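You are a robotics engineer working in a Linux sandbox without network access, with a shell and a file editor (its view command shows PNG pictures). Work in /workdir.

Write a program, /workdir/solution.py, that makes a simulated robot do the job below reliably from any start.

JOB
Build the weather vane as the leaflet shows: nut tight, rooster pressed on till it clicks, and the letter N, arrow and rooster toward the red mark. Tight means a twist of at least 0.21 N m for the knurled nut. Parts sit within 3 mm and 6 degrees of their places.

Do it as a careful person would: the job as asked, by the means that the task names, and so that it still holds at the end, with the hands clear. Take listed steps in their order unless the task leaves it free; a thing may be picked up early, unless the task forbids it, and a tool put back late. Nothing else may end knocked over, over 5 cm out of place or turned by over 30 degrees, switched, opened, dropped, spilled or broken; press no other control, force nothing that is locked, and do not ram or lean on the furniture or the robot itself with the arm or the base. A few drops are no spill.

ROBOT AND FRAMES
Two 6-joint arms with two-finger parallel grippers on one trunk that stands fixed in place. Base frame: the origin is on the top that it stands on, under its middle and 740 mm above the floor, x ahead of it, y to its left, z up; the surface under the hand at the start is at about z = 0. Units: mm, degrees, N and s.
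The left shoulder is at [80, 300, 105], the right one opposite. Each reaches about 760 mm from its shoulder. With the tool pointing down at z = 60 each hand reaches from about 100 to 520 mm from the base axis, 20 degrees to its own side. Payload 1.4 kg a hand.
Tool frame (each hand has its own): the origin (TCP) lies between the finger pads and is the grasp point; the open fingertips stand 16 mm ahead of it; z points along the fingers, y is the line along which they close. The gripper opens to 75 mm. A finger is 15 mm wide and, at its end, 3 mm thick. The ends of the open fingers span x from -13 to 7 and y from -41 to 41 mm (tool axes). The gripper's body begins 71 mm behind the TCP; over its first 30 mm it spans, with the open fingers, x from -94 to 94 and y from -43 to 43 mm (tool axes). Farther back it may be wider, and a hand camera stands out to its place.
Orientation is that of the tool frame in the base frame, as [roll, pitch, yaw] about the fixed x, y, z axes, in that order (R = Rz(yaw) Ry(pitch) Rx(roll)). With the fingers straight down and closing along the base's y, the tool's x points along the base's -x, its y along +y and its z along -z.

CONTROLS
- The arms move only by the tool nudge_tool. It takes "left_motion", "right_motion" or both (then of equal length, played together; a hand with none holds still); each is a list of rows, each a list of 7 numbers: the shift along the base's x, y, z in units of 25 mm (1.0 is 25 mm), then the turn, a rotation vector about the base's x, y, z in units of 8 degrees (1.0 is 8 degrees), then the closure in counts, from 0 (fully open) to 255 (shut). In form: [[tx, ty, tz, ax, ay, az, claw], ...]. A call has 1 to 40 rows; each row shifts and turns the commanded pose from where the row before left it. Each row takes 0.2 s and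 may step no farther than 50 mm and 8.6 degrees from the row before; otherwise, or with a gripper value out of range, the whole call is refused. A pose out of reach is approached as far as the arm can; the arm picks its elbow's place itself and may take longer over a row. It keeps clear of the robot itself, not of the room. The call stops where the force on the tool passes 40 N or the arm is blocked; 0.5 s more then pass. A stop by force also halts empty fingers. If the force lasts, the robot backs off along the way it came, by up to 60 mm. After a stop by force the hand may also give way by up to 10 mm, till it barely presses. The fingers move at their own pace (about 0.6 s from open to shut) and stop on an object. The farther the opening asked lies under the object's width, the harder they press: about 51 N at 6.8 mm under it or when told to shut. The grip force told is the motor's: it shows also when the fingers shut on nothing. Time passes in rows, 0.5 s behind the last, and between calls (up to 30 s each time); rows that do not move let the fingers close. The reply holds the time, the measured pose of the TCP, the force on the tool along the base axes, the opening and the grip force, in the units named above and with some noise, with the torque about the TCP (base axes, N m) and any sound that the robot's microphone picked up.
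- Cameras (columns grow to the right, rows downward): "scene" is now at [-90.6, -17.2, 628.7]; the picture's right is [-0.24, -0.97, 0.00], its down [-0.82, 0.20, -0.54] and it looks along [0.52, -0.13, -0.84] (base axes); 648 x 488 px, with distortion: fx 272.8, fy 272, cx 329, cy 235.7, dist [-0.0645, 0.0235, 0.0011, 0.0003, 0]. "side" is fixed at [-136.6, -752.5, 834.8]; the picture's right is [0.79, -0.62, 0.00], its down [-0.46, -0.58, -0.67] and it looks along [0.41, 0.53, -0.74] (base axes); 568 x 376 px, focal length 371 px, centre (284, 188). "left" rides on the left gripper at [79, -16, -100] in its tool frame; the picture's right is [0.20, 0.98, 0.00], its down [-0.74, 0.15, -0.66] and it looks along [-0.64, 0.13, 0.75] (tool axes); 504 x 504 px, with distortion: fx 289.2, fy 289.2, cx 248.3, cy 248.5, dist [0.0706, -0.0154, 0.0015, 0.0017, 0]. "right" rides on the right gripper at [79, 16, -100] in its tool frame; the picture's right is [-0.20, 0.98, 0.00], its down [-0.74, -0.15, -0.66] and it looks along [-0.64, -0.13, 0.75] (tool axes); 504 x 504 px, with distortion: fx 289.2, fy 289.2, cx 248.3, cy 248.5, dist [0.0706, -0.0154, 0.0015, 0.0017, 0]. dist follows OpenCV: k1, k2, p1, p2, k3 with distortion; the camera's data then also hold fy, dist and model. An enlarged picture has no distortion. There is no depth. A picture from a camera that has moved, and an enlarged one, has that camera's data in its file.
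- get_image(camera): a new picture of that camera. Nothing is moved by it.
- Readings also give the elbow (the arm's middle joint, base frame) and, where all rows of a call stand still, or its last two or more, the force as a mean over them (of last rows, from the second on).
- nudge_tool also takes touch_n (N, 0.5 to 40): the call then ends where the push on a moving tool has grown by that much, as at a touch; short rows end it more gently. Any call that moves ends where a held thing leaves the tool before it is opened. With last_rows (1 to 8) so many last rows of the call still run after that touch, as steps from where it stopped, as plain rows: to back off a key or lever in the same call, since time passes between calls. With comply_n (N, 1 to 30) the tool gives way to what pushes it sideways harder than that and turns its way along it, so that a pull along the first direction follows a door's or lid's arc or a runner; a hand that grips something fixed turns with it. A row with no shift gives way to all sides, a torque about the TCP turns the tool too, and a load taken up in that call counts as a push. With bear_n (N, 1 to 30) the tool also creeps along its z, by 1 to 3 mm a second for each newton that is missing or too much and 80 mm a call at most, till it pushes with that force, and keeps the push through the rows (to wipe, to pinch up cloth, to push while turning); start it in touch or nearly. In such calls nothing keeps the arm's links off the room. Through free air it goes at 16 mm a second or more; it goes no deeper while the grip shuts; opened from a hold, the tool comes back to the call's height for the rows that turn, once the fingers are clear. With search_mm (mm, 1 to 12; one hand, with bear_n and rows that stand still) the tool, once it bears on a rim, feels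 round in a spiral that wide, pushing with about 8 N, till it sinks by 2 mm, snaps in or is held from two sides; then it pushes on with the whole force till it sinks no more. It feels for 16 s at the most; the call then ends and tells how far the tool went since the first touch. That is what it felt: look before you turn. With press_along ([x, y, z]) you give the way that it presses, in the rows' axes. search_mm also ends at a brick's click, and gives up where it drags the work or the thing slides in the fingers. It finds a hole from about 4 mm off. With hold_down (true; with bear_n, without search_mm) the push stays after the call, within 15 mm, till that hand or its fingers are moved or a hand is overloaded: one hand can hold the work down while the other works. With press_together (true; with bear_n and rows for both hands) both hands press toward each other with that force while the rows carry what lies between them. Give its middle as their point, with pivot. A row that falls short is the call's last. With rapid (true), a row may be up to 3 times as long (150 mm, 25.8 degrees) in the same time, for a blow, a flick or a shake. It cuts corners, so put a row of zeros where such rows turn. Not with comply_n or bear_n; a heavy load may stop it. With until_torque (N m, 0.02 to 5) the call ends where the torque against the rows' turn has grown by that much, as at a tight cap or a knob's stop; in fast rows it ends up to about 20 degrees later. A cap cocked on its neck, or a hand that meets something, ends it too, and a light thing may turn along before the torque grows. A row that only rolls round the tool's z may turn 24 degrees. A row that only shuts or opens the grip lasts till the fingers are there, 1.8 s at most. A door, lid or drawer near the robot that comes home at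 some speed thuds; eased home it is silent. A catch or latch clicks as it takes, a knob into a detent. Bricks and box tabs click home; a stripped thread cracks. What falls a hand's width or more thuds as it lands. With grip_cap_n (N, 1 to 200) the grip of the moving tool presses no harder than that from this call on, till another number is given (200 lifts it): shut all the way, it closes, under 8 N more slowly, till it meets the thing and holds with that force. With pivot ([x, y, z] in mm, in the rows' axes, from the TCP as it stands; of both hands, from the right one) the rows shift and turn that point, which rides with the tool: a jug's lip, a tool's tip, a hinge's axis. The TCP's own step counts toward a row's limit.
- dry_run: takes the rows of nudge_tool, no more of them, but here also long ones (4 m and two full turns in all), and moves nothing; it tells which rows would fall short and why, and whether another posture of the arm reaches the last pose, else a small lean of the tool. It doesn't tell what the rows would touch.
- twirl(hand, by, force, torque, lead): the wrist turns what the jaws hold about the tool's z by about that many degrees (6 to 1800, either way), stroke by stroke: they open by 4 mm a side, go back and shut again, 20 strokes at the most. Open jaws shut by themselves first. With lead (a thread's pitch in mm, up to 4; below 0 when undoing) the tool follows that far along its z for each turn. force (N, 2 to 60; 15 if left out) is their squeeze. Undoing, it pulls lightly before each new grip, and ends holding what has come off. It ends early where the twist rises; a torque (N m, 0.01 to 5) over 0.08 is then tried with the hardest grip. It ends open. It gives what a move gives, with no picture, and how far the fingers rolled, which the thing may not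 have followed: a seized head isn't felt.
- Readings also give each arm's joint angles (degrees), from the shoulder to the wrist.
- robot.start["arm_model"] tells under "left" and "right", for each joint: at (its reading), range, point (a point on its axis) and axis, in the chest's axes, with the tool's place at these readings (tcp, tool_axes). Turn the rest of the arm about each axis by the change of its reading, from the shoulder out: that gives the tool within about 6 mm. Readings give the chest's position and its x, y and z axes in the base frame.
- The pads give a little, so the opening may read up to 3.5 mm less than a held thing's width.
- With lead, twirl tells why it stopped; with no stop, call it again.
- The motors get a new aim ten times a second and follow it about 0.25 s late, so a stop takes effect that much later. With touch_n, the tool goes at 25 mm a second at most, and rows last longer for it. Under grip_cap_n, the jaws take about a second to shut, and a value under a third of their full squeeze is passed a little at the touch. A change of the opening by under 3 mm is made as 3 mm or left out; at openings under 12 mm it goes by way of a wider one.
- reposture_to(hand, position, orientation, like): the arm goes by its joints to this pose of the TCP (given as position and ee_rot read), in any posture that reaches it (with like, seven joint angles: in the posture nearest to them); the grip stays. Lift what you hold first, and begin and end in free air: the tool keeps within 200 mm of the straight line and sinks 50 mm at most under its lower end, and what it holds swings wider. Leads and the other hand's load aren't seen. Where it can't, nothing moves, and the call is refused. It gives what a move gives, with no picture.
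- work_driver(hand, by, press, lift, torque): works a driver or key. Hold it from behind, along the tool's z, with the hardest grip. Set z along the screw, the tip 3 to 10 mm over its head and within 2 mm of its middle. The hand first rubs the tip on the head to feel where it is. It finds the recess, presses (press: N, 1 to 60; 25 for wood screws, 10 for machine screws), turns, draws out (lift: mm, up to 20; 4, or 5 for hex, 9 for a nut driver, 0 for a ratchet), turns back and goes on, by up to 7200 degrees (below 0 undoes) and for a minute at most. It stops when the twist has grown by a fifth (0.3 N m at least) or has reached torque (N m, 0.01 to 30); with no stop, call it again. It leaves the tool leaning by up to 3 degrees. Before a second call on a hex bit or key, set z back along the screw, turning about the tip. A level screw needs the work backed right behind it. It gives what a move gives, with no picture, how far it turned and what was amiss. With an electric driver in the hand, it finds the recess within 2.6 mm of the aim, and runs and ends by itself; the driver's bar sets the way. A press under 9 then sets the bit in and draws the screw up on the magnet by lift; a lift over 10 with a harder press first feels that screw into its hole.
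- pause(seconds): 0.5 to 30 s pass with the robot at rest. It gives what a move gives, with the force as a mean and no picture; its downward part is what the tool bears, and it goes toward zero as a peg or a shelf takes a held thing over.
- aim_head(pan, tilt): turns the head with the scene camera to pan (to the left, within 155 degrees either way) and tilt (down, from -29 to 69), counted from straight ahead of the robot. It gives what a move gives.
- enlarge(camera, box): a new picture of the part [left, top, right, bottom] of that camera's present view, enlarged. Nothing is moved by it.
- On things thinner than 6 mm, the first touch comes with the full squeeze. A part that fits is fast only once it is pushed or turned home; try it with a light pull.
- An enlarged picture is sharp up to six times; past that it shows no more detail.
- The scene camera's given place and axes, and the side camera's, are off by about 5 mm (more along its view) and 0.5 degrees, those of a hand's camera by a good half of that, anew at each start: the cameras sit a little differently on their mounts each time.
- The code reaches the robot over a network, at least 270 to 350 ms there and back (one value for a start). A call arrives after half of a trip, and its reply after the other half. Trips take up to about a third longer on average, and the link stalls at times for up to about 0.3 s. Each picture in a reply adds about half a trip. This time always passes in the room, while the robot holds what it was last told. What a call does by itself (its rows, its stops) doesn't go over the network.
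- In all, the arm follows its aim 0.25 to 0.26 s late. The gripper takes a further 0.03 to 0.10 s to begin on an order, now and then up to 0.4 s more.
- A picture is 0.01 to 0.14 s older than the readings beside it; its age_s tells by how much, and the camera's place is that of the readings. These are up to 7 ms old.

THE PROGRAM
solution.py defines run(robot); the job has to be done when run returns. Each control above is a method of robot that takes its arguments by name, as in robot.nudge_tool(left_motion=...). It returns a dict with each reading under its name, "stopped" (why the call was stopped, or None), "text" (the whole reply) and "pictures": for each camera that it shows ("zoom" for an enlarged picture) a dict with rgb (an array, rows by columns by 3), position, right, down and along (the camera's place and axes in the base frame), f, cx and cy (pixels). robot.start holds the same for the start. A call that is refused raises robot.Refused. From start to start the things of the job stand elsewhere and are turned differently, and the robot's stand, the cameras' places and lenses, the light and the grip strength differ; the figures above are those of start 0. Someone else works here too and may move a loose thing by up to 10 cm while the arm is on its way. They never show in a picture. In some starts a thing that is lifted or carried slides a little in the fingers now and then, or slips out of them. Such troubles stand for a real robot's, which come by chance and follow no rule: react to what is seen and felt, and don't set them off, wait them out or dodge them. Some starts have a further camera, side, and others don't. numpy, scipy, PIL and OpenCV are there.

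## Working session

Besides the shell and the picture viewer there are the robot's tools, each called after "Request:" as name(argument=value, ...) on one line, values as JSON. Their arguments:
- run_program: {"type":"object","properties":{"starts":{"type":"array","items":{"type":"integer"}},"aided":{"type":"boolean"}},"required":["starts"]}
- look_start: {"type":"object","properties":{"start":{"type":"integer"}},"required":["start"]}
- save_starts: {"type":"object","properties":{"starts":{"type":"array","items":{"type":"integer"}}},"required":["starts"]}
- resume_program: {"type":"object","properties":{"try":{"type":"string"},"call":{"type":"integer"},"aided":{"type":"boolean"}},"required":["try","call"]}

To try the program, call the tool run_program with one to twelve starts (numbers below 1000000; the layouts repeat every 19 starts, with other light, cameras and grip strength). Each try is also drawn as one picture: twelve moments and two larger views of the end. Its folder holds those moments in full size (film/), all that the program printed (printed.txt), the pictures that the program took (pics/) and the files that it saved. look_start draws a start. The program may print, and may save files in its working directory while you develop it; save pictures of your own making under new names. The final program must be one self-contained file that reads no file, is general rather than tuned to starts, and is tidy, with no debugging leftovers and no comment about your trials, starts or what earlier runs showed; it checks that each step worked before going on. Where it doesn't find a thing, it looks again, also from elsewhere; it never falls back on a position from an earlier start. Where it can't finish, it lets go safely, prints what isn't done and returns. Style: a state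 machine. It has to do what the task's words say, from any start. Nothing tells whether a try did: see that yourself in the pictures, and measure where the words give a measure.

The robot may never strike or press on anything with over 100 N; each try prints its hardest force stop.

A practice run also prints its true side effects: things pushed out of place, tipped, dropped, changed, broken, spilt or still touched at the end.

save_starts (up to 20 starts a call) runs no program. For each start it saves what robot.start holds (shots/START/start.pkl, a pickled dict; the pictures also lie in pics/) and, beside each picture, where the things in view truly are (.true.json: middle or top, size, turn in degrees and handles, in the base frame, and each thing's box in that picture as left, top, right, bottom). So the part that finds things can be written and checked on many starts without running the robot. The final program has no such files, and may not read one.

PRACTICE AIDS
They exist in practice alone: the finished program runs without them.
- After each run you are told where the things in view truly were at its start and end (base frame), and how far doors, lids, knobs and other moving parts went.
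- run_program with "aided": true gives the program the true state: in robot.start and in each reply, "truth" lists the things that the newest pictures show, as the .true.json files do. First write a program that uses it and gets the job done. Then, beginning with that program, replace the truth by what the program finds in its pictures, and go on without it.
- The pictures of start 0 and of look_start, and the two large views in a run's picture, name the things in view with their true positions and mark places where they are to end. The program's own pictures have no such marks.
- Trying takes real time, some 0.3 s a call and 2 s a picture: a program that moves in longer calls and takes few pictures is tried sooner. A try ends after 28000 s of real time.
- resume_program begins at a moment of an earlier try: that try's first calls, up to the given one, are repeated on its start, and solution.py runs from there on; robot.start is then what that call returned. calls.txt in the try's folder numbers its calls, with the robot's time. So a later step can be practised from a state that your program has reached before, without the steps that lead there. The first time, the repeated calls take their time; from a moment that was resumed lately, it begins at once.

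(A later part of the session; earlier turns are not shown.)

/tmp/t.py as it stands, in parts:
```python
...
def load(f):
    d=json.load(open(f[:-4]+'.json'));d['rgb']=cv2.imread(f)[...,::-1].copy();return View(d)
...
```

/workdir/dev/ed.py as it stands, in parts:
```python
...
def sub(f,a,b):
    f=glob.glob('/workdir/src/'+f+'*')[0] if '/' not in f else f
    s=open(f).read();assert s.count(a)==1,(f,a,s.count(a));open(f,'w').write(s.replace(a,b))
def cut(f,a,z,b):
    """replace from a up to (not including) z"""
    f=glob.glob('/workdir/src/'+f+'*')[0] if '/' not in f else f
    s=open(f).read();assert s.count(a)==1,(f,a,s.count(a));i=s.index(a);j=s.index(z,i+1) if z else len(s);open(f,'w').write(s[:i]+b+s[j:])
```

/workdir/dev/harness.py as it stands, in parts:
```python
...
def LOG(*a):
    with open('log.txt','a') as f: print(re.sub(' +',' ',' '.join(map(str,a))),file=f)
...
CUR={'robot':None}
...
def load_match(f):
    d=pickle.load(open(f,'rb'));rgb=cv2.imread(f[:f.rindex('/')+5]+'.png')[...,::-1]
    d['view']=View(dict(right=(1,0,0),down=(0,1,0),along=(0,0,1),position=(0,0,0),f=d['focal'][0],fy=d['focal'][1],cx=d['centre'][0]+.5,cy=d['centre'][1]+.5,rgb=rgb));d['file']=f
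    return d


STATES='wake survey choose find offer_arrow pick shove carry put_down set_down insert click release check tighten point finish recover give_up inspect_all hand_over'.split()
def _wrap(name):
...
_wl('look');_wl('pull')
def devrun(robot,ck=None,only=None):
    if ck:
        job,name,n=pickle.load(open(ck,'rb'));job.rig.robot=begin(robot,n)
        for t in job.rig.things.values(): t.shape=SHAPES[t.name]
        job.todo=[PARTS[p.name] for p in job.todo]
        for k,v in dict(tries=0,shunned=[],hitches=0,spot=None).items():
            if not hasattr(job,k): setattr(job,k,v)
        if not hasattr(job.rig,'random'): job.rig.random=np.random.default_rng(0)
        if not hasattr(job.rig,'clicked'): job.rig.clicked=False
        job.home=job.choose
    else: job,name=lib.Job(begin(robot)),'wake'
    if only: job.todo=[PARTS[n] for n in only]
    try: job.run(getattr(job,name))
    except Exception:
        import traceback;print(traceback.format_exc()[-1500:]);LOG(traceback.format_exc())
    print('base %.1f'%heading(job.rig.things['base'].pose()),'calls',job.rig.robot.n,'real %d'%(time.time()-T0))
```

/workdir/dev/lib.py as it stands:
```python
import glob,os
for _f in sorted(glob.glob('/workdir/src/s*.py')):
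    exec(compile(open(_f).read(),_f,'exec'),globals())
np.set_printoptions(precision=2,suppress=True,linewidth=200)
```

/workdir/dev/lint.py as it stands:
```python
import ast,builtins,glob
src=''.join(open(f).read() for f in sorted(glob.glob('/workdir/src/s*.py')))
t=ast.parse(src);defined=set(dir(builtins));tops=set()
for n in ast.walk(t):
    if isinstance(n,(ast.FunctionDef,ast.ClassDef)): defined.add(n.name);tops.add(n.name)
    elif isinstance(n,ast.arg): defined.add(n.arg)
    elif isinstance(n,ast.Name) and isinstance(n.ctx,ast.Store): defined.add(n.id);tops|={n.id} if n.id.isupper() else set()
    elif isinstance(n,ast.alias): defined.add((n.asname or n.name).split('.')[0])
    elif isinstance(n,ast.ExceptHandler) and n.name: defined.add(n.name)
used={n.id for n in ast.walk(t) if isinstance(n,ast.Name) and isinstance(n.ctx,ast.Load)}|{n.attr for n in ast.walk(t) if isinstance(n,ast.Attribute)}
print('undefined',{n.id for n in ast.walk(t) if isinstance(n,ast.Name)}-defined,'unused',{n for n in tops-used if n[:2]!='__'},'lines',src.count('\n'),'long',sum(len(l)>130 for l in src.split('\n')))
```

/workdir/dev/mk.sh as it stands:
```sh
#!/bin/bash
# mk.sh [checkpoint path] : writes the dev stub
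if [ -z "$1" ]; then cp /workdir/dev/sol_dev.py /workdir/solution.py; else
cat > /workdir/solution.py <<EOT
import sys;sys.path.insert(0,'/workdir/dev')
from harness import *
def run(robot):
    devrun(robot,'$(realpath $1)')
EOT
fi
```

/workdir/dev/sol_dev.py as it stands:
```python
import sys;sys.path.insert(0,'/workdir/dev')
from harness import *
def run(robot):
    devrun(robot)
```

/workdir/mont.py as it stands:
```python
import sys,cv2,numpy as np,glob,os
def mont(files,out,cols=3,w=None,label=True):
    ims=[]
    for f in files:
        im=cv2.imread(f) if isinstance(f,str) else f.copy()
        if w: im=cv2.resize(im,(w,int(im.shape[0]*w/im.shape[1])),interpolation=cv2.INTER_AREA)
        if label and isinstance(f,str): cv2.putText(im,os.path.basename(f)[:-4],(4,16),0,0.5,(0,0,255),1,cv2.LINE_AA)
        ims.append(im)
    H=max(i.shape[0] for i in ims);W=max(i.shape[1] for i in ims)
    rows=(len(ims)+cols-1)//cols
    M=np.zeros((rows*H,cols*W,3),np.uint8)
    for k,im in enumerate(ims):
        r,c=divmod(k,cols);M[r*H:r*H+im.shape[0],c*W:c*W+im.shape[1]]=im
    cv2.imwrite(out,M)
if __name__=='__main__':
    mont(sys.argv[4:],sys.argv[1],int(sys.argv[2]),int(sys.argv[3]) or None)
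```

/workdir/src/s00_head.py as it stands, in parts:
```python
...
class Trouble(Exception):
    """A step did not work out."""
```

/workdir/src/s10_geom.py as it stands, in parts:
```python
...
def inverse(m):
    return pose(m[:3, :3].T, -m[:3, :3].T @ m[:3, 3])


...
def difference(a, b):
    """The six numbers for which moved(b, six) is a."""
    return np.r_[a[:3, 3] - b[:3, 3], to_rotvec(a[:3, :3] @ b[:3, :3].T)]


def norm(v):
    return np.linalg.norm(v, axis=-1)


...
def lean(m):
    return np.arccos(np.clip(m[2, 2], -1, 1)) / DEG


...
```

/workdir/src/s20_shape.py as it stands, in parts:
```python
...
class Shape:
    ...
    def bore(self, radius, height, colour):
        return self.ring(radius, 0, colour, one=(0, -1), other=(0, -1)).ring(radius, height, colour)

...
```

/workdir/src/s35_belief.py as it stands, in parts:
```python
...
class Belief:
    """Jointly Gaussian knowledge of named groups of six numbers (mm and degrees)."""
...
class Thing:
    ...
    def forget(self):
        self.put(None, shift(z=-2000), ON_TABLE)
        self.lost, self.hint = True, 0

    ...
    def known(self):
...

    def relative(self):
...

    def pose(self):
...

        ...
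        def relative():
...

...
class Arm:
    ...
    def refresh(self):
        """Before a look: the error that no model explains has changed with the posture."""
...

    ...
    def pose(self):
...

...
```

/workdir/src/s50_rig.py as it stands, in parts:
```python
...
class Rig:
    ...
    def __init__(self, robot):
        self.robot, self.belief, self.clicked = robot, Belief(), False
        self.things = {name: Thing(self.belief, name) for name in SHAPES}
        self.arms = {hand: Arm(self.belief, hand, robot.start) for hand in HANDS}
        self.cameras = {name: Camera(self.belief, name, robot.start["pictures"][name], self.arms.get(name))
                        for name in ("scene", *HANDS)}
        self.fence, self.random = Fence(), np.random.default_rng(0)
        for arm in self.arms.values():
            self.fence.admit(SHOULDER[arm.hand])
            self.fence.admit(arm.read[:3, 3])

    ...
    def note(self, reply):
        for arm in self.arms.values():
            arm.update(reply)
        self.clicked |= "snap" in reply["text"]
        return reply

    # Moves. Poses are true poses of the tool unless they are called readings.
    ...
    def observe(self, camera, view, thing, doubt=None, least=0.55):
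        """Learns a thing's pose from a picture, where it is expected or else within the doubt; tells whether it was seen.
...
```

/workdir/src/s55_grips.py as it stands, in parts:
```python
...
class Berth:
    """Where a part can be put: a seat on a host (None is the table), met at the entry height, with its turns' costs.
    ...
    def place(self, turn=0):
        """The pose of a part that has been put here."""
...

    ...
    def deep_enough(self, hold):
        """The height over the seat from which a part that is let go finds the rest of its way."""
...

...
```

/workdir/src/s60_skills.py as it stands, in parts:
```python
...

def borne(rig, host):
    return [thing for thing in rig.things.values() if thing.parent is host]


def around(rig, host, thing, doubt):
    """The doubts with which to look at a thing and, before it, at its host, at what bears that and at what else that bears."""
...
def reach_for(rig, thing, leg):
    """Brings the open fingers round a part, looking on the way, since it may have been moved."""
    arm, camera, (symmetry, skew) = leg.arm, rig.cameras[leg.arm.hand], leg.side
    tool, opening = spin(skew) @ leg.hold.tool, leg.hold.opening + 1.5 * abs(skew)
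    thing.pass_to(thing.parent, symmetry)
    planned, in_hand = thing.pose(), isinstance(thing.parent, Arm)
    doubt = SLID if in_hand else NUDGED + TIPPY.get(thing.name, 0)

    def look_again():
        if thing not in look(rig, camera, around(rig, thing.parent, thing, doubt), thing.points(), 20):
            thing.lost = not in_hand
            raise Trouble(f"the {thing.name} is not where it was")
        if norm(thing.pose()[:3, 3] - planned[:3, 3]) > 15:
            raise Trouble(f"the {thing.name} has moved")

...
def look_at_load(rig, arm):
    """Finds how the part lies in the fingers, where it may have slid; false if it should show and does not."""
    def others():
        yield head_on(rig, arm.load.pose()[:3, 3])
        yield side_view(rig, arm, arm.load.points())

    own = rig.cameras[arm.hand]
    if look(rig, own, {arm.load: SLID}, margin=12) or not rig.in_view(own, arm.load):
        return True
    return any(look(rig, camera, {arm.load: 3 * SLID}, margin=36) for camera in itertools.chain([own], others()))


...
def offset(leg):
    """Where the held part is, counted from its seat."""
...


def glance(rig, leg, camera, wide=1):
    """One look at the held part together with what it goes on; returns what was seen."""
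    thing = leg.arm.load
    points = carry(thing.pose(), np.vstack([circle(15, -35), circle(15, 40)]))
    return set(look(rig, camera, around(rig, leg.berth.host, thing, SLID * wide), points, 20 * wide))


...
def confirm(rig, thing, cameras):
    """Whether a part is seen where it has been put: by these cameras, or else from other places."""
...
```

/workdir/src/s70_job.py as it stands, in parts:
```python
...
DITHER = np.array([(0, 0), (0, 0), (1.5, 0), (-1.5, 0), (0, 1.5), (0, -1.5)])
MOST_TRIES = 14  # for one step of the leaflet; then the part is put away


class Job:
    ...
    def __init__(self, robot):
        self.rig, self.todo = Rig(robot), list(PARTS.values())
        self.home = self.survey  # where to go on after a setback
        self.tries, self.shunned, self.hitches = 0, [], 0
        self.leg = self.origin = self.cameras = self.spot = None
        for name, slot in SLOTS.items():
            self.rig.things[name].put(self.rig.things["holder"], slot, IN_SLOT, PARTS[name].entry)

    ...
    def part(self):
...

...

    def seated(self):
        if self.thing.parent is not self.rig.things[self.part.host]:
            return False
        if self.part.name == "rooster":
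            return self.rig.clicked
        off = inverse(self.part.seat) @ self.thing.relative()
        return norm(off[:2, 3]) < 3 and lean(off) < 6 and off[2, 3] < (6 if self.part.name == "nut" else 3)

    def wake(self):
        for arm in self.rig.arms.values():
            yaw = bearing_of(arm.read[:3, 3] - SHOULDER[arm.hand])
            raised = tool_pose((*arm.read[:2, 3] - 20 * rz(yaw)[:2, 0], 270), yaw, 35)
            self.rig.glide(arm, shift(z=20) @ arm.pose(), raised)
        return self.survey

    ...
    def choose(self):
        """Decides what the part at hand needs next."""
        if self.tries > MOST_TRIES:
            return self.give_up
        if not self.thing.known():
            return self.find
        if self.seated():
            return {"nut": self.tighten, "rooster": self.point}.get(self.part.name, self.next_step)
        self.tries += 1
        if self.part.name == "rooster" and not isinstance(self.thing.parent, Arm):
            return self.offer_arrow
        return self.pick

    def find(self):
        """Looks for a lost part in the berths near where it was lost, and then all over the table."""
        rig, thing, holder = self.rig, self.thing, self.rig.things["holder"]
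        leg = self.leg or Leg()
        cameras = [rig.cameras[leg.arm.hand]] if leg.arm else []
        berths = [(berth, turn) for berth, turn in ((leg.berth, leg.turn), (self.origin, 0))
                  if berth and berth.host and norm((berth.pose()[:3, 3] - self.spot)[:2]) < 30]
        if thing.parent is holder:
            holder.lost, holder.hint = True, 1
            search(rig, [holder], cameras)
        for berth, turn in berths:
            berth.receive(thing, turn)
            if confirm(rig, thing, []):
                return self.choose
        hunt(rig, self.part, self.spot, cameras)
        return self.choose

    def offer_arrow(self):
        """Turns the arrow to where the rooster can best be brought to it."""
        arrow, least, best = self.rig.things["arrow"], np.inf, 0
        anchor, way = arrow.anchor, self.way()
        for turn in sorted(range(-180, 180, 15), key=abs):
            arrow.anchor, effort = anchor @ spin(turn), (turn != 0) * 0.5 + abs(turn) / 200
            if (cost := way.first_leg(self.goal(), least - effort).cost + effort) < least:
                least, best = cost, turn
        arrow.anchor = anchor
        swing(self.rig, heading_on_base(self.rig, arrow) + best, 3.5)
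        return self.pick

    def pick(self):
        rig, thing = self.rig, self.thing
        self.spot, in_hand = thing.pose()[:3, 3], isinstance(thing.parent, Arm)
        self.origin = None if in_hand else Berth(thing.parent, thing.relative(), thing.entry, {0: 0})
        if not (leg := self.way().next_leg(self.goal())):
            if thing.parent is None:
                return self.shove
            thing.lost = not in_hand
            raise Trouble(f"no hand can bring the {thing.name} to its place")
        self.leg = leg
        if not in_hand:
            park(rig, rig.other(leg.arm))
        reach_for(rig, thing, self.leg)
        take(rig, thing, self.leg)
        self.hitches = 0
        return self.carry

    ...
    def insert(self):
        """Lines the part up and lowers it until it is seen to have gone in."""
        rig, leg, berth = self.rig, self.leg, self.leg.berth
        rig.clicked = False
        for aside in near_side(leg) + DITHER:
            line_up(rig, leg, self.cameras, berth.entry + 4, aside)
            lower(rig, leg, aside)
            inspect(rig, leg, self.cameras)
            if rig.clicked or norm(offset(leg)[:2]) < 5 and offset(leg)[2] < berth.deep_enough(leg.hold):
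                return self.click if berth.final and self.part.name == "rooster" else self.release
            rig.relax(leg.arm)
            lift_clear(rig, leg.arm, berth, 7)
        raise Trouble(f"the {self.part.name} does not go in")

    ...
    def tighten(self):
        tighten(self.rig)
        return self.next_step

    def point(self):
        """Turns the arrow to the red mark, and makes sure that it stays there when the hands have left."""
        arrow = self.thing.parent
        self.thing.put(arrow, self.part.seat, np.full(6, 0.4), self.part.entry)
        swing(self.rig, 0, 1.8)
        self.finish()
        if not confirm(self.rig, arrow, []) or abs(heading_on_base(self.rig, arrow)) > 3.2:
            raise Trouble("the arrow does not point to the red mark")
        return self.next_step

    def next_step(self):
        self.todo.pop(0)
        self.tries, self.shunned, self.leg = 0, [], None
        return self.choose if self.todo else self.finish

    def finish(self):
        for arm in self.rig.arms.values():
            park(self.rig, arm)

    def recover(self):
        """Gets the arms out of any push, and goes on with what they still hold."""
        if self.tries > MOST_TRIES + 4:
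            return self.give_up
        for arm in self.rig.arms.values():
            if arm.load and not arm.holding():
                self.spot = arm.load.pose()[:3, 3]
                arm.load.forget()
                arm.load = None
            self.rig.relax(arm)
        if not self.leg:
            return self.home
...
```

```bash
cd /workdir && cat dev/r1.py && cat dev/ed.py && cat src/s30_vision.py | sed -n 95,230p
```

```text
"""Replays the first side + own look of every insert from the checkpoints; prints the grip's apparent slide."""
import sys,glob,os; sys.path.insert(0,'/workdir/dev')
import harness; from harness import *
harness.LOG=lambda *a:None
os.makedirs('/tmp/r1/m',exist_ok=True); os.makedirs('/tmp/r1/ov',exist_ok=True); os.chdir('/tmp/r1')
class Fake: n=0
want=sys.argv[1]; out=[]
for f in sorted(glob.glob('/workdir/runs/04[78]*/ck_*_insert_%s.pkl'%want)):
    job,name,n=pickle.load(open(f,'rb')); rig=job.rig; rig.robot=Fake(); leg=job.leg; thing=leg.arm.load; R=f[:f.rindex('/')]
    before=thing.relative(); fs=[]
    doubt=lib.slid(thing) if hasattr(lib,'slid') else SLID
    for k,camera in enumerate(job.cameras):
        g=glob.glob('%s/m/%04d_*.pkl'%(R,n+1+k))
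        if not g: continue
        view=load_match(g[0])['view']
        for arm in rig.arms.values():
            if arm is camera.arm or arm.load: arm.refresh()
        for t,d in around(rig,leg.berth.host,thing,doubt).items(): ok=rig.observe(camera,view,t,d)
        fs.append(ok)
    d=difference(thing.relative(),before); c=carry(thing.relative(),thing.shape.hull().mean(0))-carry(before,thing.shape.hull().mean(0))
    out.append(np.r_[norm(c),norm(d[3:])])
    print(R[-12:],n,fs,'middle moved',c.round(1),'turned',d[3:].round(1),'offset',lib.offset(leg).round(1))
print(np.mean(out,0).round(2))
import glob
def sub(f,a,b):
    f=glob.glob('/workdir/src/'+f+'*')[0] if '/' not in f else f
    s=open(f).read();assert s.count(a)==1,(f,a,s.count(a));open(f,'w').write(s.replace(a,b))
def cut(f,a,z,b):
    """replace from a up to (not including) z"""
    f=glob.glob('/workdir/src/'+f+'*')[0] if '/' not in f else f
    s=open(f).read();assert s.count(a)==1,(f,a,s.count(a));i=s.index(a);j=s.index(z,i+1) if z else len(s);open(f,'w').write(s[:i]+b+s[j:])
        self.strength[self.dark[:, None] & (rise[:, 1:-1].sum(-1) < 0)] *= 0.3
        self.offsets = steps[1:-1] + peak * 0.5 * (after - before) / np.maximum(2 * here - before - after, 1e-9)

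    def pull(self, where, spread):
        """For the shape at this pose: each point's miss in pixels, its weight, and its slopes for a small motion."""
        seen = carry(where, self.points)
        at = dot(self.view.project(seen) - self.pixels, self.normals)
        misses = self.offsets - at[:, None]
        votes = self.strength * np.exp(-0.5 * (misses / spread) ** 2)
        total = votes.sum(1)
        lateral = self.normals * self.view.focal / seen[:, 2:]
        slope = np.c_[lateral, -dot(lateral, seen[:, :2]) / seen[:, 2]]
        return (dot(votes, misses) / (total + 1e-12), total / (total + 0.3),
                np.c_[slope, np.cross(seen - where[:3, 3], slope) * DEG])

    def support(self, where):
        """The share of edge points that have an edge of the picture right at them; inner edges count for less."""
        at = dot(self.view.project(carry(where, self.points)) - self.pixels, self.normals)
        close = np.abs(self.offsets - at[:, None]) < max(1.2, 0.4 * self.scale)
        return float(np.average((self.strength * close).max(1) > 0.25, weights=np.where(self.outer, 1, 0.3)))


def best_shift(view, edges, reach):
    """The shift in pixels, up to reach, that lays the edges best on those of the picture, and its score."""
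    if len(edges.pixels) < 10:
        return np.zeros(2), 0.0
    stride = int(np.clip(reach / 15, 1, 4))
    span = int(reach / stride) + 1
    bins = np.round(np.arctan2(edges.normals[:, 1], edges.normals[:, 0]) / DEG / 15).astype(int) % 12
    score = np.zeros((2 * span + 1, 2 * span + 1), np.float32)
    for k in np.unique(bins):
        response = np.pad(view.responses(stride)[k], span + 1)
        for x, y in np.round(edges.pixels[bins == k] / stride).astype(int) + 1:
            score += response[y:y + 2 * span + 1, x:x + 2 * span + 1]
    off = np.linspace(-1, 1, 2 * span + 1) ** 2
    score *= 1 - 0.1 * (off[:, None] + off)
    y, x = np.unravel_index(score.argmax(), score.shape)
    return (np.array([x, y]) - span) * float(stride), float(score.max()) / (len(edges.pixels) + 10)


def model_noise(where):
    """Covariance of the errors that remain when a shape fits a picture, for its pose in the camera's frame."""
    noise = np.diag(np.square([0.12, 0.12, 0.12, 0.15, 0.15, 0.15]))
    noise[:3, :3] += np.outer(where[:3, 3], where[:3, 3]) * 0.004 ** 2
    return noise


class Match:
    """A shape laid on a picture's edges, given its expected pose in the camera's frame and that pose's covariance.

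    The result is the pose, the share of edges found, and what the picture tells (information and pull) about it.
    """

    def __init__(self, view, shape, expected, covariance, faces, worth=25):
        self.view, self.shape, self.expected, self.covariance, self.faces = view, shape, expected, covariance, faces
        self.worth, self.prior = worth, np.linalg.inv(covariance)
        self.pose, self.found, self.count = expected, 0.0, 0
        self.information, self.pull = np.zeros((6, 6)), np.zeros(6)
        edges = Edges(view, shape, expected, faces)
        self.unhidden = edges.unhidden
        if len(edges.points) < 10:
            return
        results = [self.refine(*start) for start in self.starts(edges)]
        most = max(result[3] for result in results)
        best = max(results, key=lambda result: result[0] * min(result[3] / (0.85 * most + 1), 1))
        _, self.pose, self.found, self.count, self.information, self.pull = best

    def credit(self):
        """The share of edges found, less something for a pose that is far from the expected one."""
        off = difference(self.pose, self.expected)
        return self.found - np.clip(0.006 * (off @ self.prior @ off - 16), 0, 0.25)

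    def plain(self):
        """Whether so many edges fit so well that it cannot be chance."""
        return self.count > 100 and self.found > 0.68

    def distance(self, covariance):
        """By how many standard deviations what was seen differs from the expected pose, were this its covariance."""
        drive = self.pull + self.information @ difference(self.pose, self.expected)
        step = np.linalg.solve(self.information + np.linalg.inv(covariance), drive)
        free = np.linalg.solve(self.information + self.prior, drive)
        return float(np.sqrt(max(drive @ (free - step) + free @ self.prior @ free, 0)))

    def starts(self, edges):
        """Poses to begin from, each with the search distance that it needs."""
        arms = carry(self.expected, edges.points) - self.expected[:3, 3]
        middle = arms.mean(0)
        sight = unit(middle + self.expected[:3, 3])
        across = np.linalg.svd(sight[None])[2][1:]
        motion = np.c_[across, np.cross(middle, across) * DEG]
        spread = motion @ self.covariance @ motion.T
        gain = self.covariance @ motion.T @ np.linalg.inv(spread + 0.1 * np.eye(2))
        rest = self.covariance - gain @ motion @ self.covariance
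        depth = np.sqrt(sight @ rest[:3, :3] @ sight)
        size = np.percentile(norm(arms - middle), 90)
        values, axes = np.linalg.eigh(rest[3:, 3:])
        sway = 0 if self.shape.round and abs(axes[:, 2] @ self.expected[:3, 2]) > 0.9 else np.sqrt(values[2]) * DEG * size
        reach = 3 * np.sqrt(np.linalg.eigvalsh(spread)[1])
        zoom = depth * size / norm(self.expected[:3, 3])
        if max(reach, 3 * sway) < 2.5:
            return [(self.expected, 2.5)]
        count = int(min(2.5 * sway / max(2, size / 25), 12))
        trials = []
        for share in np.linspace(-2.5, 2.5, 2 * count + 1) if count else [0]:
            guess = moved(self.expected, rest[:, 3:] @ axes[:, 2] / np.sqrt(values[2]) * share)
            pixels, score = best_shift(self.view, Edges(self.view, self.shape, guess, self.faces, 200),
                                       min(max(reach, 2) * edges.scale, 200))
            pixel = self.view.project(middle + self.expected[:3, 3])
            step = (self.view.ray(pixel + pixels) - self.view.ray(pixel)) * (middle + self.expected[:3, 3])[2]
            trials.append((score * (1 - 0.01 * share ** 2), moved(guess, gain @ across @ step)))
        trials.sort(key=lambda trial: -trial[0])
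        reach = float(np.clip(2 + 2 * zoom + min(sway, 1.5), 2.5, 8))
        return [(where, reach) for _, where in trials[:2] + [(0, self.expected)]]

    def refine(self, where, reach):
        found, total, drive = 0.0, np.zeros((6, 6)), np.zeros(6)
        for reach in (reach, (reach + 1) / 2, 1.2):
            edges = Edges(self.view, self.shape, where, self.faces)
            if len(edges.points) < 10:
                return -1.0, where, 0.0, 0, total, drive
            pixels = float(np.clip(reach * edges.scale, 3, 40))
            edges.search(pixels)
            for share in (0.6, 0.45, 0.45, 0.3, 0.3, 0.2, 0.2):
                miss, weight, slope = edges.pull(where, max(pixels * share, 0.8))
                weight = weight * min(1, self.worth / (weight.sum() + 1e-9)) / np.hypot(0.4, 0.12 * edges.scale) ** 2
                total, drive = slope.T @ (slope * weight[:, None]), slope.T @ (weight * miss)
                # Blur and glare make a thing look stouter or slimmer all round, which says nothing about its distance.
                link, stout = slope.T @ (weight * edges.outer), weight @ edges.outer + np.hypot(0.4, 0.1 * edges.scale) ** -2
                total, drive = total - np.outer(link, link) / stout, drive - link * ((weight * miss) @ edges.outer) / stout
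                step = np.linalg.solve(total + self.prior, drive + self.prior @ difference(self.expected, where))
                where, drive = moved(where, step), drive - total @ step
            found = edges.support(where)
        off = difference(where, self.expected)
        return found - 0.003 * off @ self.prior @ off, where, found, len(edges.points), total, drive
```

```bash
cd /workdir && cat > /tmp/e.py <<'EOF'
import sys; sys.path.insert(0,'/workdir/dev')
from ed import *
sub('s50','self.robot, self.belief, self.clicked = robot, Belief(), False','self.robot, self.belief = robot, Belief()\n        self.clicked = self.thudded = False  # whether these sounds have been heard')
sub('s50','''        self.clicked |= "snap" in reply["text"]
''','''        self.clicked |= "snap" in reply["text"]
        self.thudded |= "thud" in reply["text"]
''')
sub('s70','''MOST_TRIES = 14  # for one step of the leaflet; then the part is put away
''','''MOST_TRIES = 14  # for one step of the leaflet; then the part is put away
MOST_REPAIRS = 5  # of steps that had been done
''')
sub('s70','self.tries, self.shunned, self.hitches = 0, [], 0','self.tries, self.shunned, self.hitches, self.repairs = 0, [], 0, 0')
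cut('s70','    def seated(self):','    def wake(self):','''    def seated(self, part):
        thing = self.rig.things[part.name]
        if thing.parent is not self.rig.things[part.host]:
            return False
        if part.name == "rooster":
            return self.rig.clicked
        off = inverse(part.seat) @ thing.relative()
        return norm(off[:2, 3]) < (5 if part.host == "mast" else 3) and lean(off) < 6 and off[2, 3] < (6 if part.name == "nut" else 3)

    def begin_step(self):
        self.tries, self.shunned, self.leg, self.home = 0, [], None, self.choose

    def remember_place(self):
        """Notes where the part at hand is, in case it gets lost."""
        thing = self.thing
        self.spot = thing.pose()[:3, 3]
        self.origin = None if isinstance(thing.parent, Arm) else Berth(thing.parent, thing.relative(), thing.entry, {0: 0})

''')
cut('s70','        if self.tries > MOST_TRIES:\n            return self.give_up\n        if not self.thing','    def find(self):','''        if self.tries > MOST_TRIES or self.repairs > MOST_REPAIRS:
            return self.give_up
        if not self.thing.known():
            return self.find
        if self.seated(self.part):
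            return {"nut": self.tighten, "rooster": self.point}.get(self.part.name, self.review)
        self.tries += 1
        if PARTS["arrow"] not in self.todo and not isinstance(self.thing.parent, Arm):
            return self.offer_arrow
        return self.pick

''')
sub('s70','"""Turns the arrow to where the rooster can best be brought to it."""','"""Turns the arrow to where the part can best be brought to its place."""')
sub('s70','''        self.spot, in_hand = thing.pose()[:3, 3], isinstance(thing.parent, Arm)
        self.origin = None if in_hand else Berth(thing.parent, thing.relative(), thing.entry, {0: 0})
''','''        in_hand = isinstance(thing.parent, Arm)
        self.remember_place()
''')
sub('s70','''        rig.clicked = False
        for aside''','''        clicks = berth.host.name == "arrow"
        rig.clicked &= not clicks
        for aside''')
sub('s70','''            if rig.clicked or norm(offset(leg)[:2]) < 5 and offset(leg)[2] < berth.deep_enough(leg.hold):
                return self.click if berth.final and self.part.name == "rooster" else self.release
''','''            if clicks and rig.clicked or norm(offset(leg)[:2]) < 5 and offset(leg)[2] < berth.deep_enough(leg.hold):
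                return self.click if clicks else self.release
''')
sub('s70','''        tighten(self.rig)
        return self.next_step''','''        tighten(self.rig)
        return self.review''')
cut('s70','''            raise Trouble("the arrow does not point to the red mark")''','    def finish(self):','''            raise Trouble("the arrow does not point to the red mark")
        return self.review

    def review(self):
        """After a thud, and at the end: a letter that no longer stands on the cross is put back before anything else."""
        rig = self.rig
        if rig.thudded or len(self.todo) == 1:
            self.finish()
            for letter in borne(rig, rig.things["cross"]):
                if not (there := confirm(rig, letter, [])) or not self.seated(PARTS[letter.name]):
                    self.todo.insert(0, PARTS[letter.name])
                    self.begin_step()
                    self.remember_place()
                    self.repairs += 1
                    if not there:
                        letter.forget()
                    raise Trouble(f"the {letter.name} has come off its seat")
            rig.thudded = False
        self.todo.pop(0)
        self.begin_step()
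        return self.choose if self.todo else self.finish

''')
sub('/workdir/dev/harness.py','tighten point finish','tighten point review finish')
EOF
python3 /tmp/e.py && grep -n "next_step" -r src dev/harness.py; python3 dev/r1.py largeball | tail -30
```

```text
dev/harness.py:74:                LOG('!! SKIP',part);print('SKIP',part);return self.next_step
047_start124 147 [True, True] middle moved [-0.1  0.   0.2] turned [ 0.1  0.2 -0.6] offset [ -6.5   0.1 159.7]
047_start125 240 [True] middle moved [-0.   0.   0.1] turned [-0.1  0.   0.1] offset [ -4.9  -1.4 155.6]
047_start126 168 [True, True] middle moved [-0.1 -0.   0.4] turned [  1.2 -13.9   0.3] offset [ -0.8  -1.3 160.7]
047_start126 213 [True, True] middle moved [-0.1  0.   0.2] turned [ 0.3  0.2 -0.1] offset [ -3.7  -2.  159.3]
047_start127 143 [True, True] middle moved [ 0.2  0.  -0.3] turned [  1.8 -11.7  -2.1] offset [  1.2  -0.8 160.2]
047_start128 142 [True, True] middle moved [-0.2  0.   0.3] turned [-0.1 -0.   0.2] offset [ -0.5  -0.7 157.3]
047_start129 166 [True, True] middle moved [-0.3  0.1  0.4] turned [-0.1  0.1  0.2] offset [ -1.9   0.7 158.6]
047_start130 153 [True, True] middle moved [-0.1  0.   0.1] turned [-0.3  0.   0.3] offset [ -0.3  -3.1 154.9]
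047_start131 150 [True, True] middle moved [-0.3 -0.1  0.5] turned [ 0.2 -0.1 -0.3] offset [ -5.6  -2.3 156.2]
047_start132 136 [True, True] middle moved [ 0.8  0.2 -1.2] turned [  3.6 -13.5   0.9] offset [ -1.9  -0.  158.6]
047_start133 126 [True, True] middle moved [ 0.7 -0.2 -0.8] turned [ -0.8 -14.4   2.8] offset [  0.3   2.7 160.2]
047_start136 134 [True, True] middle moved [-0.1 -0.   0.1] turned [-0.  -0.  -0.1] offset [  2.4  -1.8 161.2]
047_start154 183 [True, True] middle moved [-0.2  0.1  0.3] turned [-0.2 -0.2  0.2] offset [ -4.2  -0.2 158.1]
048_start129 130 [True, True] middle moved [-0.2  0.   0.2] turned [-0.1  0.   0. ] offset [ -0.1  -3.2 159.8]
048_start134 151 [True, True] middle moved [-0.2 -0.   0.3] turned [ 0.1  0.1 -0.1] offset [ -1.9  -2.8 156.9]
048_start137 200 [True, True] middle moved [-0.6 -0.1  1.1] turned [ 1.2 -0.8 -0.1] offset [ -5.9  -2.2 158.8]
048_start138 134 [True, True] middle moved [-0.3 -0.1  0.4] turned [ 0.3 -0.1 -0.2] offset [ -2.1  -0.6 157.9]
048_start139 171 [True, True] middle moved [ 0.2  0.  -0.3] turned [ -0.5 -14.3  -4.4] offset [ -1.7  -2.6 159.5]
048_start140 216 [True, True] middle moved [-0.5  0.1  1. ] turned [0.1 0.2 0.3] offset [  0.3  -2.4 155.5]
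048_start141 135 [True, True] middle moved [-0.   0.   0.1] turned [ 0. -0. -0.] offset [ -2.7  -2.8 158.3]
048_start142 147 [True, True] middle moved [-0.3  0.   0.1] turned [ 0.3 -0.3 -0.5] offset [ -6.6  -1.9 159.4]
048_start143 130 [True, True] middle moved [-0.2 -0.   0.2] turned [ 0.4 -0.1 -0.2] offset [ -2.1   0.5 155.4]
048_start143 173 [True, False] middle moved [-0.9 -0.5  5.9] turned [-0.4  6.3  0.5] offset [ -2.7  -1.1 156.1]
048_start143 218 [True, True] middle moved [-0.1 -0.   0.3] turned [ 0.   0.  -0.1] offset [  1.1   1.7 159.7]
048_start144 215 [True] middle moved [ 0.1  0.  -0.2] turned [-0.3  0.   0.3] offset [ -5.4   2.4 157.9]
048_start145 135 [True, True] middle moved [ 0.2 -0.  -0.3] turned [ 2.3 -0.9  2.2] offset [ -1.8  -1.2 157.7]
048_start146 135 [True, True] middle moved [-1.  -0.2  1.6] turned [ 0.6 -0.1  0.5] offset [ -2.1  -1.6 159.4]
[0.71 3.21]
```

```bash
cd /workdir && cat > /tmp/e.py <<'EOF'
import sys; sys.path.insert(0,'/workdir/dev')
from ed import *
sub('s70','''        if PARTS["arrow"] not in self.todo and not isinstance(self.thing.parent, Arm):
            return self.offer_arrow
        return self.pick
''','''        arrow_on = self.rig.things["arrow"].parent is self.rig.things["mast"] and self.part.name != "arrow"
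        return self.offer_arrow if arrow_on and not isinstance(self.thing.parent, Arm) else self.pick
''')
sub('/workdir/dev/harness.py',"""LOG('!! SKIP',part);print('SKIP',part);return self.next_step""","""LOG('!! SKIP',part);print('SKIP',part);self.todo.pop(0);self.begin_step();return self.choose""")
sub('/workdir/dev/harness.py',"dict(tries=0,shunned=[],hitches=0,spot=None)","dict(tries=0,shunned=[],hitches=0,spot=None,repairs=0)")
sub('/workdir/dev/harness.py',"        job.home=job.choose\n","        job.home=job.choose\n        if thud or not hasattr(job.rig,'thudded'): job.rig.thudded=thud\n        name=state or name\n")
sub('/workdir/dev/harness.py',"def devrun(robot,ck=None,only=None):","def devrun(robot,ck=None,only=None,thud=False,state=None):")
sub('s60','''def borne(rig, host):''','''def slid(thing):
    """A ball slides, but nothing turns it, and the reflections on it must not be taken for the rims of a tilted bore."""
    return SLID * (1, 1, 1, 0.2, 0.2, 0.2) if thing.shape.sphere else SLID


def borne(rig, host):''')
sub('s60','doubt = SLID if in_hand else','doubt = slid(thing) if in_hand else')
sub('s60','{arm.load: SLID}','{arm.load: slid(arm.load)}')
sub('s60','thing, SLID * wide)','thing, slid(thing) * wide)')
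EOF
python3 /tmp/e.py && python3 dev/r1.py largeball | cut -c1-130 | awk '{print}' | tail -30; python3 dev/r1.py smallball | tail -1
```

```text
047_start124 147 [True, True] middle moved [-0.1  0.   0.2] turned [ 0.1  0.2 -0.6] offset [ -6.5   0.1 159.7]
047_start125 240 [True] middle moved [-0.   0.   0.1] turned [-0.1  0.   0.1] offset [ -4.9  -1.4 155.6]
047_start126 168 [True, True] middle moved [-1.8 -0.6  4.8] turned [ 0.  -2.3 -0.7] offset [ -1.3  -1.7 158. ]
047_start126 213 [True, True] middle moved [-0.1  0.   0.2] turned [ 0.3  0.2 -0.1] offset [ -3.7  -2.  159.3]
047_start127 143 [True, True] middle moved [-0.4 -0.1  0.6] turned [ 0.3 -0.  -0.4] offset [ -3.2   0.1 159.7]
047_start128 142 [True, True] middle moved [-0.2  0.   0.3] turned [-0.1 -0.   0.2] offset [ -0.5  -0.7 157.3]
047_start129 166 [True, True] middle moved [-0.3  0.1  0.4] turned [-0.1  0.1  0.2] offset [ -1.9   0.7 158.6]
047_start130 153 [True, True] middle moved [-0.1  0.   0.1] turned [-0.3  0.   0.3] offset [ -0.3  -3.1 154.9]
047_start131 150 [True, True] middle moved [-0.3 -0.1  0.5] turned [ 0.2 -0.1 -0.3] offset [ -5.6  -2.3 156.2]
047_start132 136 [True, True] middle moved [-0.  -0.   0.1] turned [ 0.7 -0.4 -0.4] offset [ -6.    0.4 157.6]
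047_start133 126 [True, True] middle moved [-0.2  0.1  0.4] turned [-0.3  0.5  0.3] offset [ -4.5   2.1 159.3]
047_start136 134 [True, True] middle moved [-0.1 -0.   0.1] turned [-0.  -0.  -0.1] offset [  2.4  -1.8 161.2]
047_start154 183 [True, True] middle moved [-0.2  0.1  0.3] turned [-0.2 -0.2  0.2] offset [ -4.2  -0.2 158.1]
048_start129 130 [True, True] middle moved [-0.2  0.   0.2] turned [-0.1  0.   0. ] offset [ -0.1  -3.2 159.8]
048_start134 151 [True, True] middle moved [-0.2 -0.   0.3] turned [ 0.1  0.1 -0.1] offset [ -1.9  -2.8 156.9]
048_start137 200 [True, True] middle moved [-0.7 -0.1  1.3] turned [ 0.7 -0.7 -0.7] offset [ -6.   -2.3 158.7]
048_start138 134 [True, True] middle moved [-0.3 -0.1  0.4] turned [ 0.3 -0.1 -0.2] offset [ -2.1  -0.6 157.9]
048_start139 171 [True, True] middle moved [-0.4 -0.1  0.6] turned [ 0.6 -0.3 -0.7] offset [ -6.6  -2.1 158.5]
048_start140 216 [True, True] middle moved [-0.   0.   0.2] turned [-0.   0.1  0. ] offset [ -3.2  -3.1 158.6]
048_start141 135 [True, True] middle moved [-0.   0.   0.1] turned [ 0. -0. -0.] offset [ -2.7  -2.8 158.3]
048_start142 147 [True, True] middle moved [-0.3  0.   0.1] turned [ 0.3 -0.3 -0.5] offset [ -6.6  -1.9 159.4]
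048_start143 130 [True, True] middle moved [-0.2 -0.   0.2] turned [ 0.4 -0.1 -0.2] offset [ -2.1   0.5 155.4]
048_start143 173 [True, True] middle moved [-0.3  0.1  0.4] turned [-0. -0. -0.] offset [ -4.   -0.8 158.6]
048_start143 218 [True, True] middle moved [-0.1 -0.   0.3] turned [ 0.   0.  -0.1] offset [  1.1   1.7 159.7]
048_start144 215 [True] middle moved [ 0.1  0.  -0.2] turned [-0.3  0.   0.3] offset [ -5.4   2.4 157.9]
048_start145 135 [True, True] middle moved [ 0.2 -0.  -0.3] turned [ 2.3 -0.9  2.2] offset [ -1.8  -1.2 157.7]
048_start146 135 [True, True] middle moved [-1.  -0.2  1.6] turned [ 0.1  0.  -0. ] offset [ -1.9  -1.6 159.2]
[0.61 0.56]
[0.22 0.22]
```

```bash
cd /workdir && cat > /tmp/t1.py <<'EOF'
import sys,glob,os; sys.path.insert(0,'/workdir/dev')
import harness; from harness import *
harness.LOG=print
os.makedirs('/tmp/r1/m',exist_ok=True); os.makedirs('/tmp/r1/ov',exist_ok=True); os.chdir('/tmp/r1')
class Fake: n=0
f=glob.glob('/workdir/runs/047_start126*/ck_0168_insert_largeball.pkl')[0]
job,name,n=pickle.load(open(f,'rb')); rig=job.rig; rig.robot=Fake(); harness.CUR['robot']=rig.robot; leg=job.leg; thing=leg.arm.load; R=f[:f.rindex('/')]
before=thing.relative()
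for k,camera in enumerate(job.cameras):
    g=glob.glob('%s/m/%04d_*.pkl'%(R,n+1+k)); rig.robot.n=k
    view=load_match(g[0])['view']
    for arm in rig.arms.values():
        if arm is camera.arm or arm.load: arm.refresh()
    for t,d in around(rig,leg.berth.host,thing,lib.slid(thing)).items(): ok=rig.observe(camera,view,t,d)
    print(camera.name,ok,difference(thing.relative(),before).round(1))
EOF
python3 /tmp/t1.py 2>&1 | cut -c1-170; python3 mont.py v/a.png 2 700 /tmp/r1/ov/0000.jpg /tmp/r1/ov/0001.jpg
```

```text
   @0 other      found 0.62 n129 off[-1.1 -0.   1.1  0.2 -0.4 -0.1] sd[2.  1.9 2.3 0.5 1.  0.6] cpu0.1
   @0 other      found 0.67 n131 off[-1.  -5.5 12.9  0.3 -1.2 -0.1] sd[3.6 3.5 3.8 0.9 1.8 1. ] cpu0.1
   @0 other      found 0.80 n164 off[ 5.2 -1.3  1.9 -0.1  0.3 -1.3] sd[1.1 1.1 1.7 0.6 1.6 0.6] cpu0.0
   @0 other      found 0.77 n164 off[ 6.3 -1.2  1.9 -0.3  0.7  1.2] sd[2.7 2.7 1.9 0.7 1.7 1. ] cpu0.1
left True [-3.  -0.1  5.  -0.4 -1.2 -0.4]
   @1 other      found 0.78 n106 off[-0.3 -3.4  1.7 -0.1 -0.3  0.1] sd[0.5 1.2 1.1 0.4 0.9 0.2] cpu0.0
   @1 other      found 0.80 n103 off[-0.  -4.2  1.2  0.5 -1.1  0.2] sd[3.  3.2 3.2 0.9 1.7 0.8] cpu0.1
   @1 other      found 0.66 n174 off[-0.7  0.8 -0.3 -1.3  0.1 -0.3] sd[0.6 0.8 1.  0.7 1.5 0.6] cpu0.0
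   @1 other      found 0.74 n276 off[ 0.4  2.4 -0.2 -8.3  1.9  1.8] sd[0.9 2.6 2.7 1.  1.6 0.7] cpu0.1
right True [-2.5 -0.8  5.6  0.  -2.3 -0.7]
```

View /workdir/v/a.png

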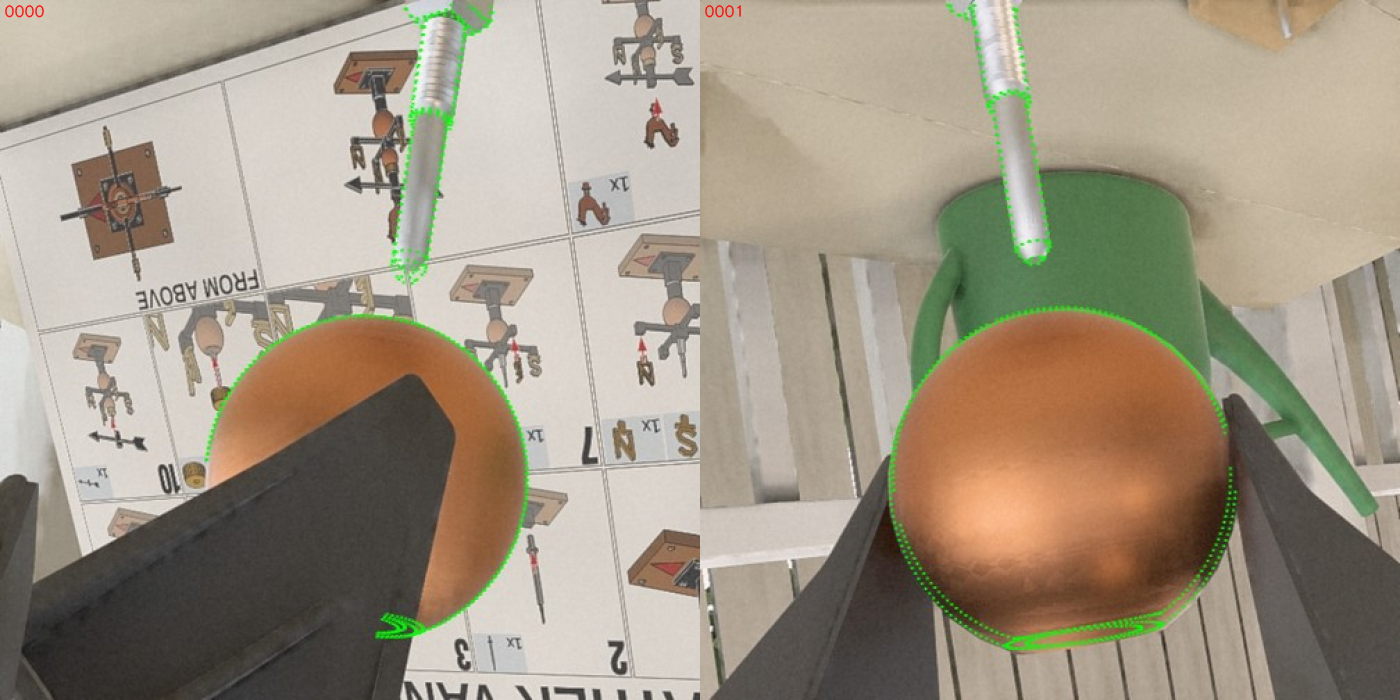

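```bash
cd /workdir && python3 dev/lint.py; ls -d runs/048_start134*; ls runs/048_start134/ck_06*; cat > solution.py <<'EOT'
import sys;sys.path.insert(0,'/workdir/dev')
from harness import *
def run(robot):
    devrun(robot,'/workdir/runs/048_start134/ck_0611_choose_arrow.pkl',only=['nut','arrow','rooster'],thud=True,state='review')
EOT
```

```text
undefined set() unused set() lines 3018 long 1
runs/048_start134
runs/048_start134/ck_0611_choose_arrow.pkl
runs/048_start134/ck_0624_insert_arrow.pkl
runs/048_start134/ck_0637_choose_arrow.pkl
runs/048_start134/ck_0637_choose_rooster.pkl
runs/048_start134/ck_0652_insert_rooster.pkl
runs/048_start134/ck_0669_choose_rooster.pkl
runs/048_start134/ck_0669_point_rooster.pkl
```

Request:
resume_program(try="048_start134", call=611)

```text
start 134: the program ran to its end; ended at 1820 s after 280 calls; force stops 0; side effects: none; picture: runs/049_start134/film.png
truly, at the start (base frame, mm): vane mast middle [368.0, 27.0, 115.0], turned -89.0 degrees; spacer sleeve middle [454.0, -526.0, 13.0], turned 82.0 degrees; large copper ball middle [286.0, -545.0, 25.0], turned -94.0 degrees; compass cross middle [388.0, -345.0, 12.0], turned 13.0 degrees; north letter middle [276.0, 136.0, 41.0], turned -89.0 degrees; east letter middle [278.0, 16.0, 41.0], turned -89.0 degrees; south letter middle [276.0, 196.0, 41.0], turned -89.0 degrees; west letter middle [277.0, 76.0, 41.0], turned -89.0 degrees; small copper ball middle [175.0, -184.0, 16.0], turned -115.0 degrees; vane arrow middle [174.0, 195.0, 23.0], turned -77.0 degrees; knurled nut middle [165.0, -302.0, 7.0], turned -73.0 degrees; copper rooster middle [366.0, 166.0, 70.0], turned -89.0 degrees; arrow stand middle [450.0, 120.0, 16.0], turned -90.0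 degrees; letter holder middle [322.0, 106.0, 22.0], turned -89.0 degrees; weather vane leaflet middle [634.0, -453.0, 133.0], turned -93.0 degrees; porch watering can middle [690.0, 250.0, 151.0], turned -85.0 degrees
truly, at the end (base frame, mm): vane mast middle [340.0, -150.0, 128.0], turned -180.0 degrees; spacer sleeve middle [340.0, -150.0, 73.0], turned 164.0 degrees; large copper ball middle [340.0, -150.0, 111.0], turned -23.0 degrees; compass cross middle [340.0, -150.0, 148.0], turned 0.0 degrees; north letter middle [340.0, -235.0, 169.0], turned -90.0 degrees; east letter middle [255.0, -150.0, 169.0], turned 0.0 degrees; south letter middle [340.0, -65.0, 169.0], turned -90.0 degrees; west letter middle [425.0, -150.0, 169.0], turned 180.0 degrees; small copper ball middle [340.0, -150.0, 176.0], turned -108.0 degrees; vane arrow middle [340.0, -157.0, 229.0], turned -89.0 degrees; knurled nut middle [340.0, -150.0, 199.0], turned -69.0 degrees; copper rooster middle [340.0, -141.0, 296.0], turned -89.0 degrees; weather vane leaflet middle [634.0, -453.0, 133.0], turned -93.0 degrees
review: the E has come off its seat
pick: the fingers missed the E
base -89.9 calls 891 real 3509
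```

```bash
cd /workdir && cat > /tmp/e.py <<'EOF'
import sys; sys.path.insert(0,'/workdir/dev')
from ed import *
sub('s70','''        off = inverse(part.seat) @ thing.relative()
        return norm(off[:2, 3]) < (5 if part.host == "mast" else 3) and lean(off) < 6 and off[2, 3] < (6 if part.name == "nut" else 3)
''','''        off = inverse(part.seat) @ thing.relative()
        aside, above = 5 if part.host == "mast" else 3, 6 if part.name == "nut" else 3
        return norm(off[:2, 3]) < aside and off[2, 3] < above and lean(off) < 6
''')
EOF
python3 /tmp/e.py; python3 dev/lint.py; grep -E "^==|TROUBLE|PLAN|HUNT" runs/049_start134/log.txt | cut -c1-150 | head -50; rm -rf runs/047_*/m runs/047_*/ov; rm -rf src_bak9; cp -r src src_bak9; dev/mk.sh; du -sh runs
```

```text
undefined set() unused set() lines 3019 long 0
== review nut call 611 t0 real2373
== finish nut call 611 t0 real2373
!! TROUBLE review nut call 634 Trouble('the E has come off its seat')
== recover E call 634 t1285 real2442
== choose E call 636 t1289 real2446
== find E call 636 t1289 real2446
HUNT site call 655 2 [ 235. -167. 0.] 0.89 [ 232. -177. 2.] up [ 0.01 1. -0.02] yaw 143
HUNT site call 657 3 [ 235. -167. 0.] 0.90 [ 231. -177. 3.] up [ 0.01 1. -0.02] yaw 143
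HUNT sure True [ 230.3 -176.6 3. ] up [ 0.01 1. -0.02] low -0.5
== choose E call 658 t1352 real2562
== pick E call 658 t1352 real2562
PLAN E left tilt -90 w 42.3 cost 4.3 turn 0 skew 0 -> None rest [505. -50. 3.]
!! TROUBLE pick E call 668 Trouble('the fingers missed the E')
== recover E call 668 t1398 real2616
== choose E call 670 t1401 real2619
== pick E call 670 t1401 real2619
PLAN E left tilt -90 w 42.3 cost 6.3 turn 0 skew 0 -> None rest [505. -50. 3.]
== carry E call 682 t1430 real2684
PLAN E left tilt 144 w 42.3 cost 1.1 turn 0 skew None -> None rest [505. -50. 3.]
== set_down E call 686 t1448 real2736
== release E call 690 t1452 real2745
== check E call 693 t1457 real2752
== choose E call 694 t1457 real2753
== pick E call 694 t1457 real2753
PLAN E left tilt 120 w 10 cost 6.8 turn 0 skew 0 -> None aloft [404. -52. 276.]
== carry E call 703 t1480 real2786
PLAN E left tilt 120 w 10 cost 0.1 turn 0 skew None -> None aloft [404. -52. 276.]
== choose E call 706 t1488 real2802
== pick E call 706 t1488 real2802
PLAN E right tilt 40 w 6 cost 0.8 turn 0 skew 0 -> cross final [ 256. -149. 154.]
== carry E call 715 t1503 real2832
PLAN E right tilt 40 w 6 cost 0.2 turn 0 skew None -> cross final [ 256. -149. 154.]
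== insert E call 720 t1518 real2873
== release E call 737 t1535 real2930
== check E call 740 t1541 real2946
== choose E call 741 t1541 real2947
== review E call 741 t1541 real2947
== finish E call 741 t1541 real2947
== choose nut call 758 t1575 real2999
== tighten nut call 758 t1575 real2999
PLAN strokes right 46 (172.5, 62.5)
== review nut call 797 t1634 real3129
== choose arrow call 797 t1634 real3129
== pick arrow call 797 t1634 real3129
PLAN arrow right tilt 38 w 21.7 cost 0.7 turn 315 skew 0 -> mast final [ 341. -150. 206.]
== carry arrow call 806 t1655 real3162
PLAN arrow right tilt 38 w 21.7 cost 0.3 turn 315 skew None -> mast final [ 341. -150. 206.]
== insert arrow call 811 t1675 real3207
== release arrow call 820 t1684 real3244
== check arrow call 823 t1692 real3262
6.1G	runs
```

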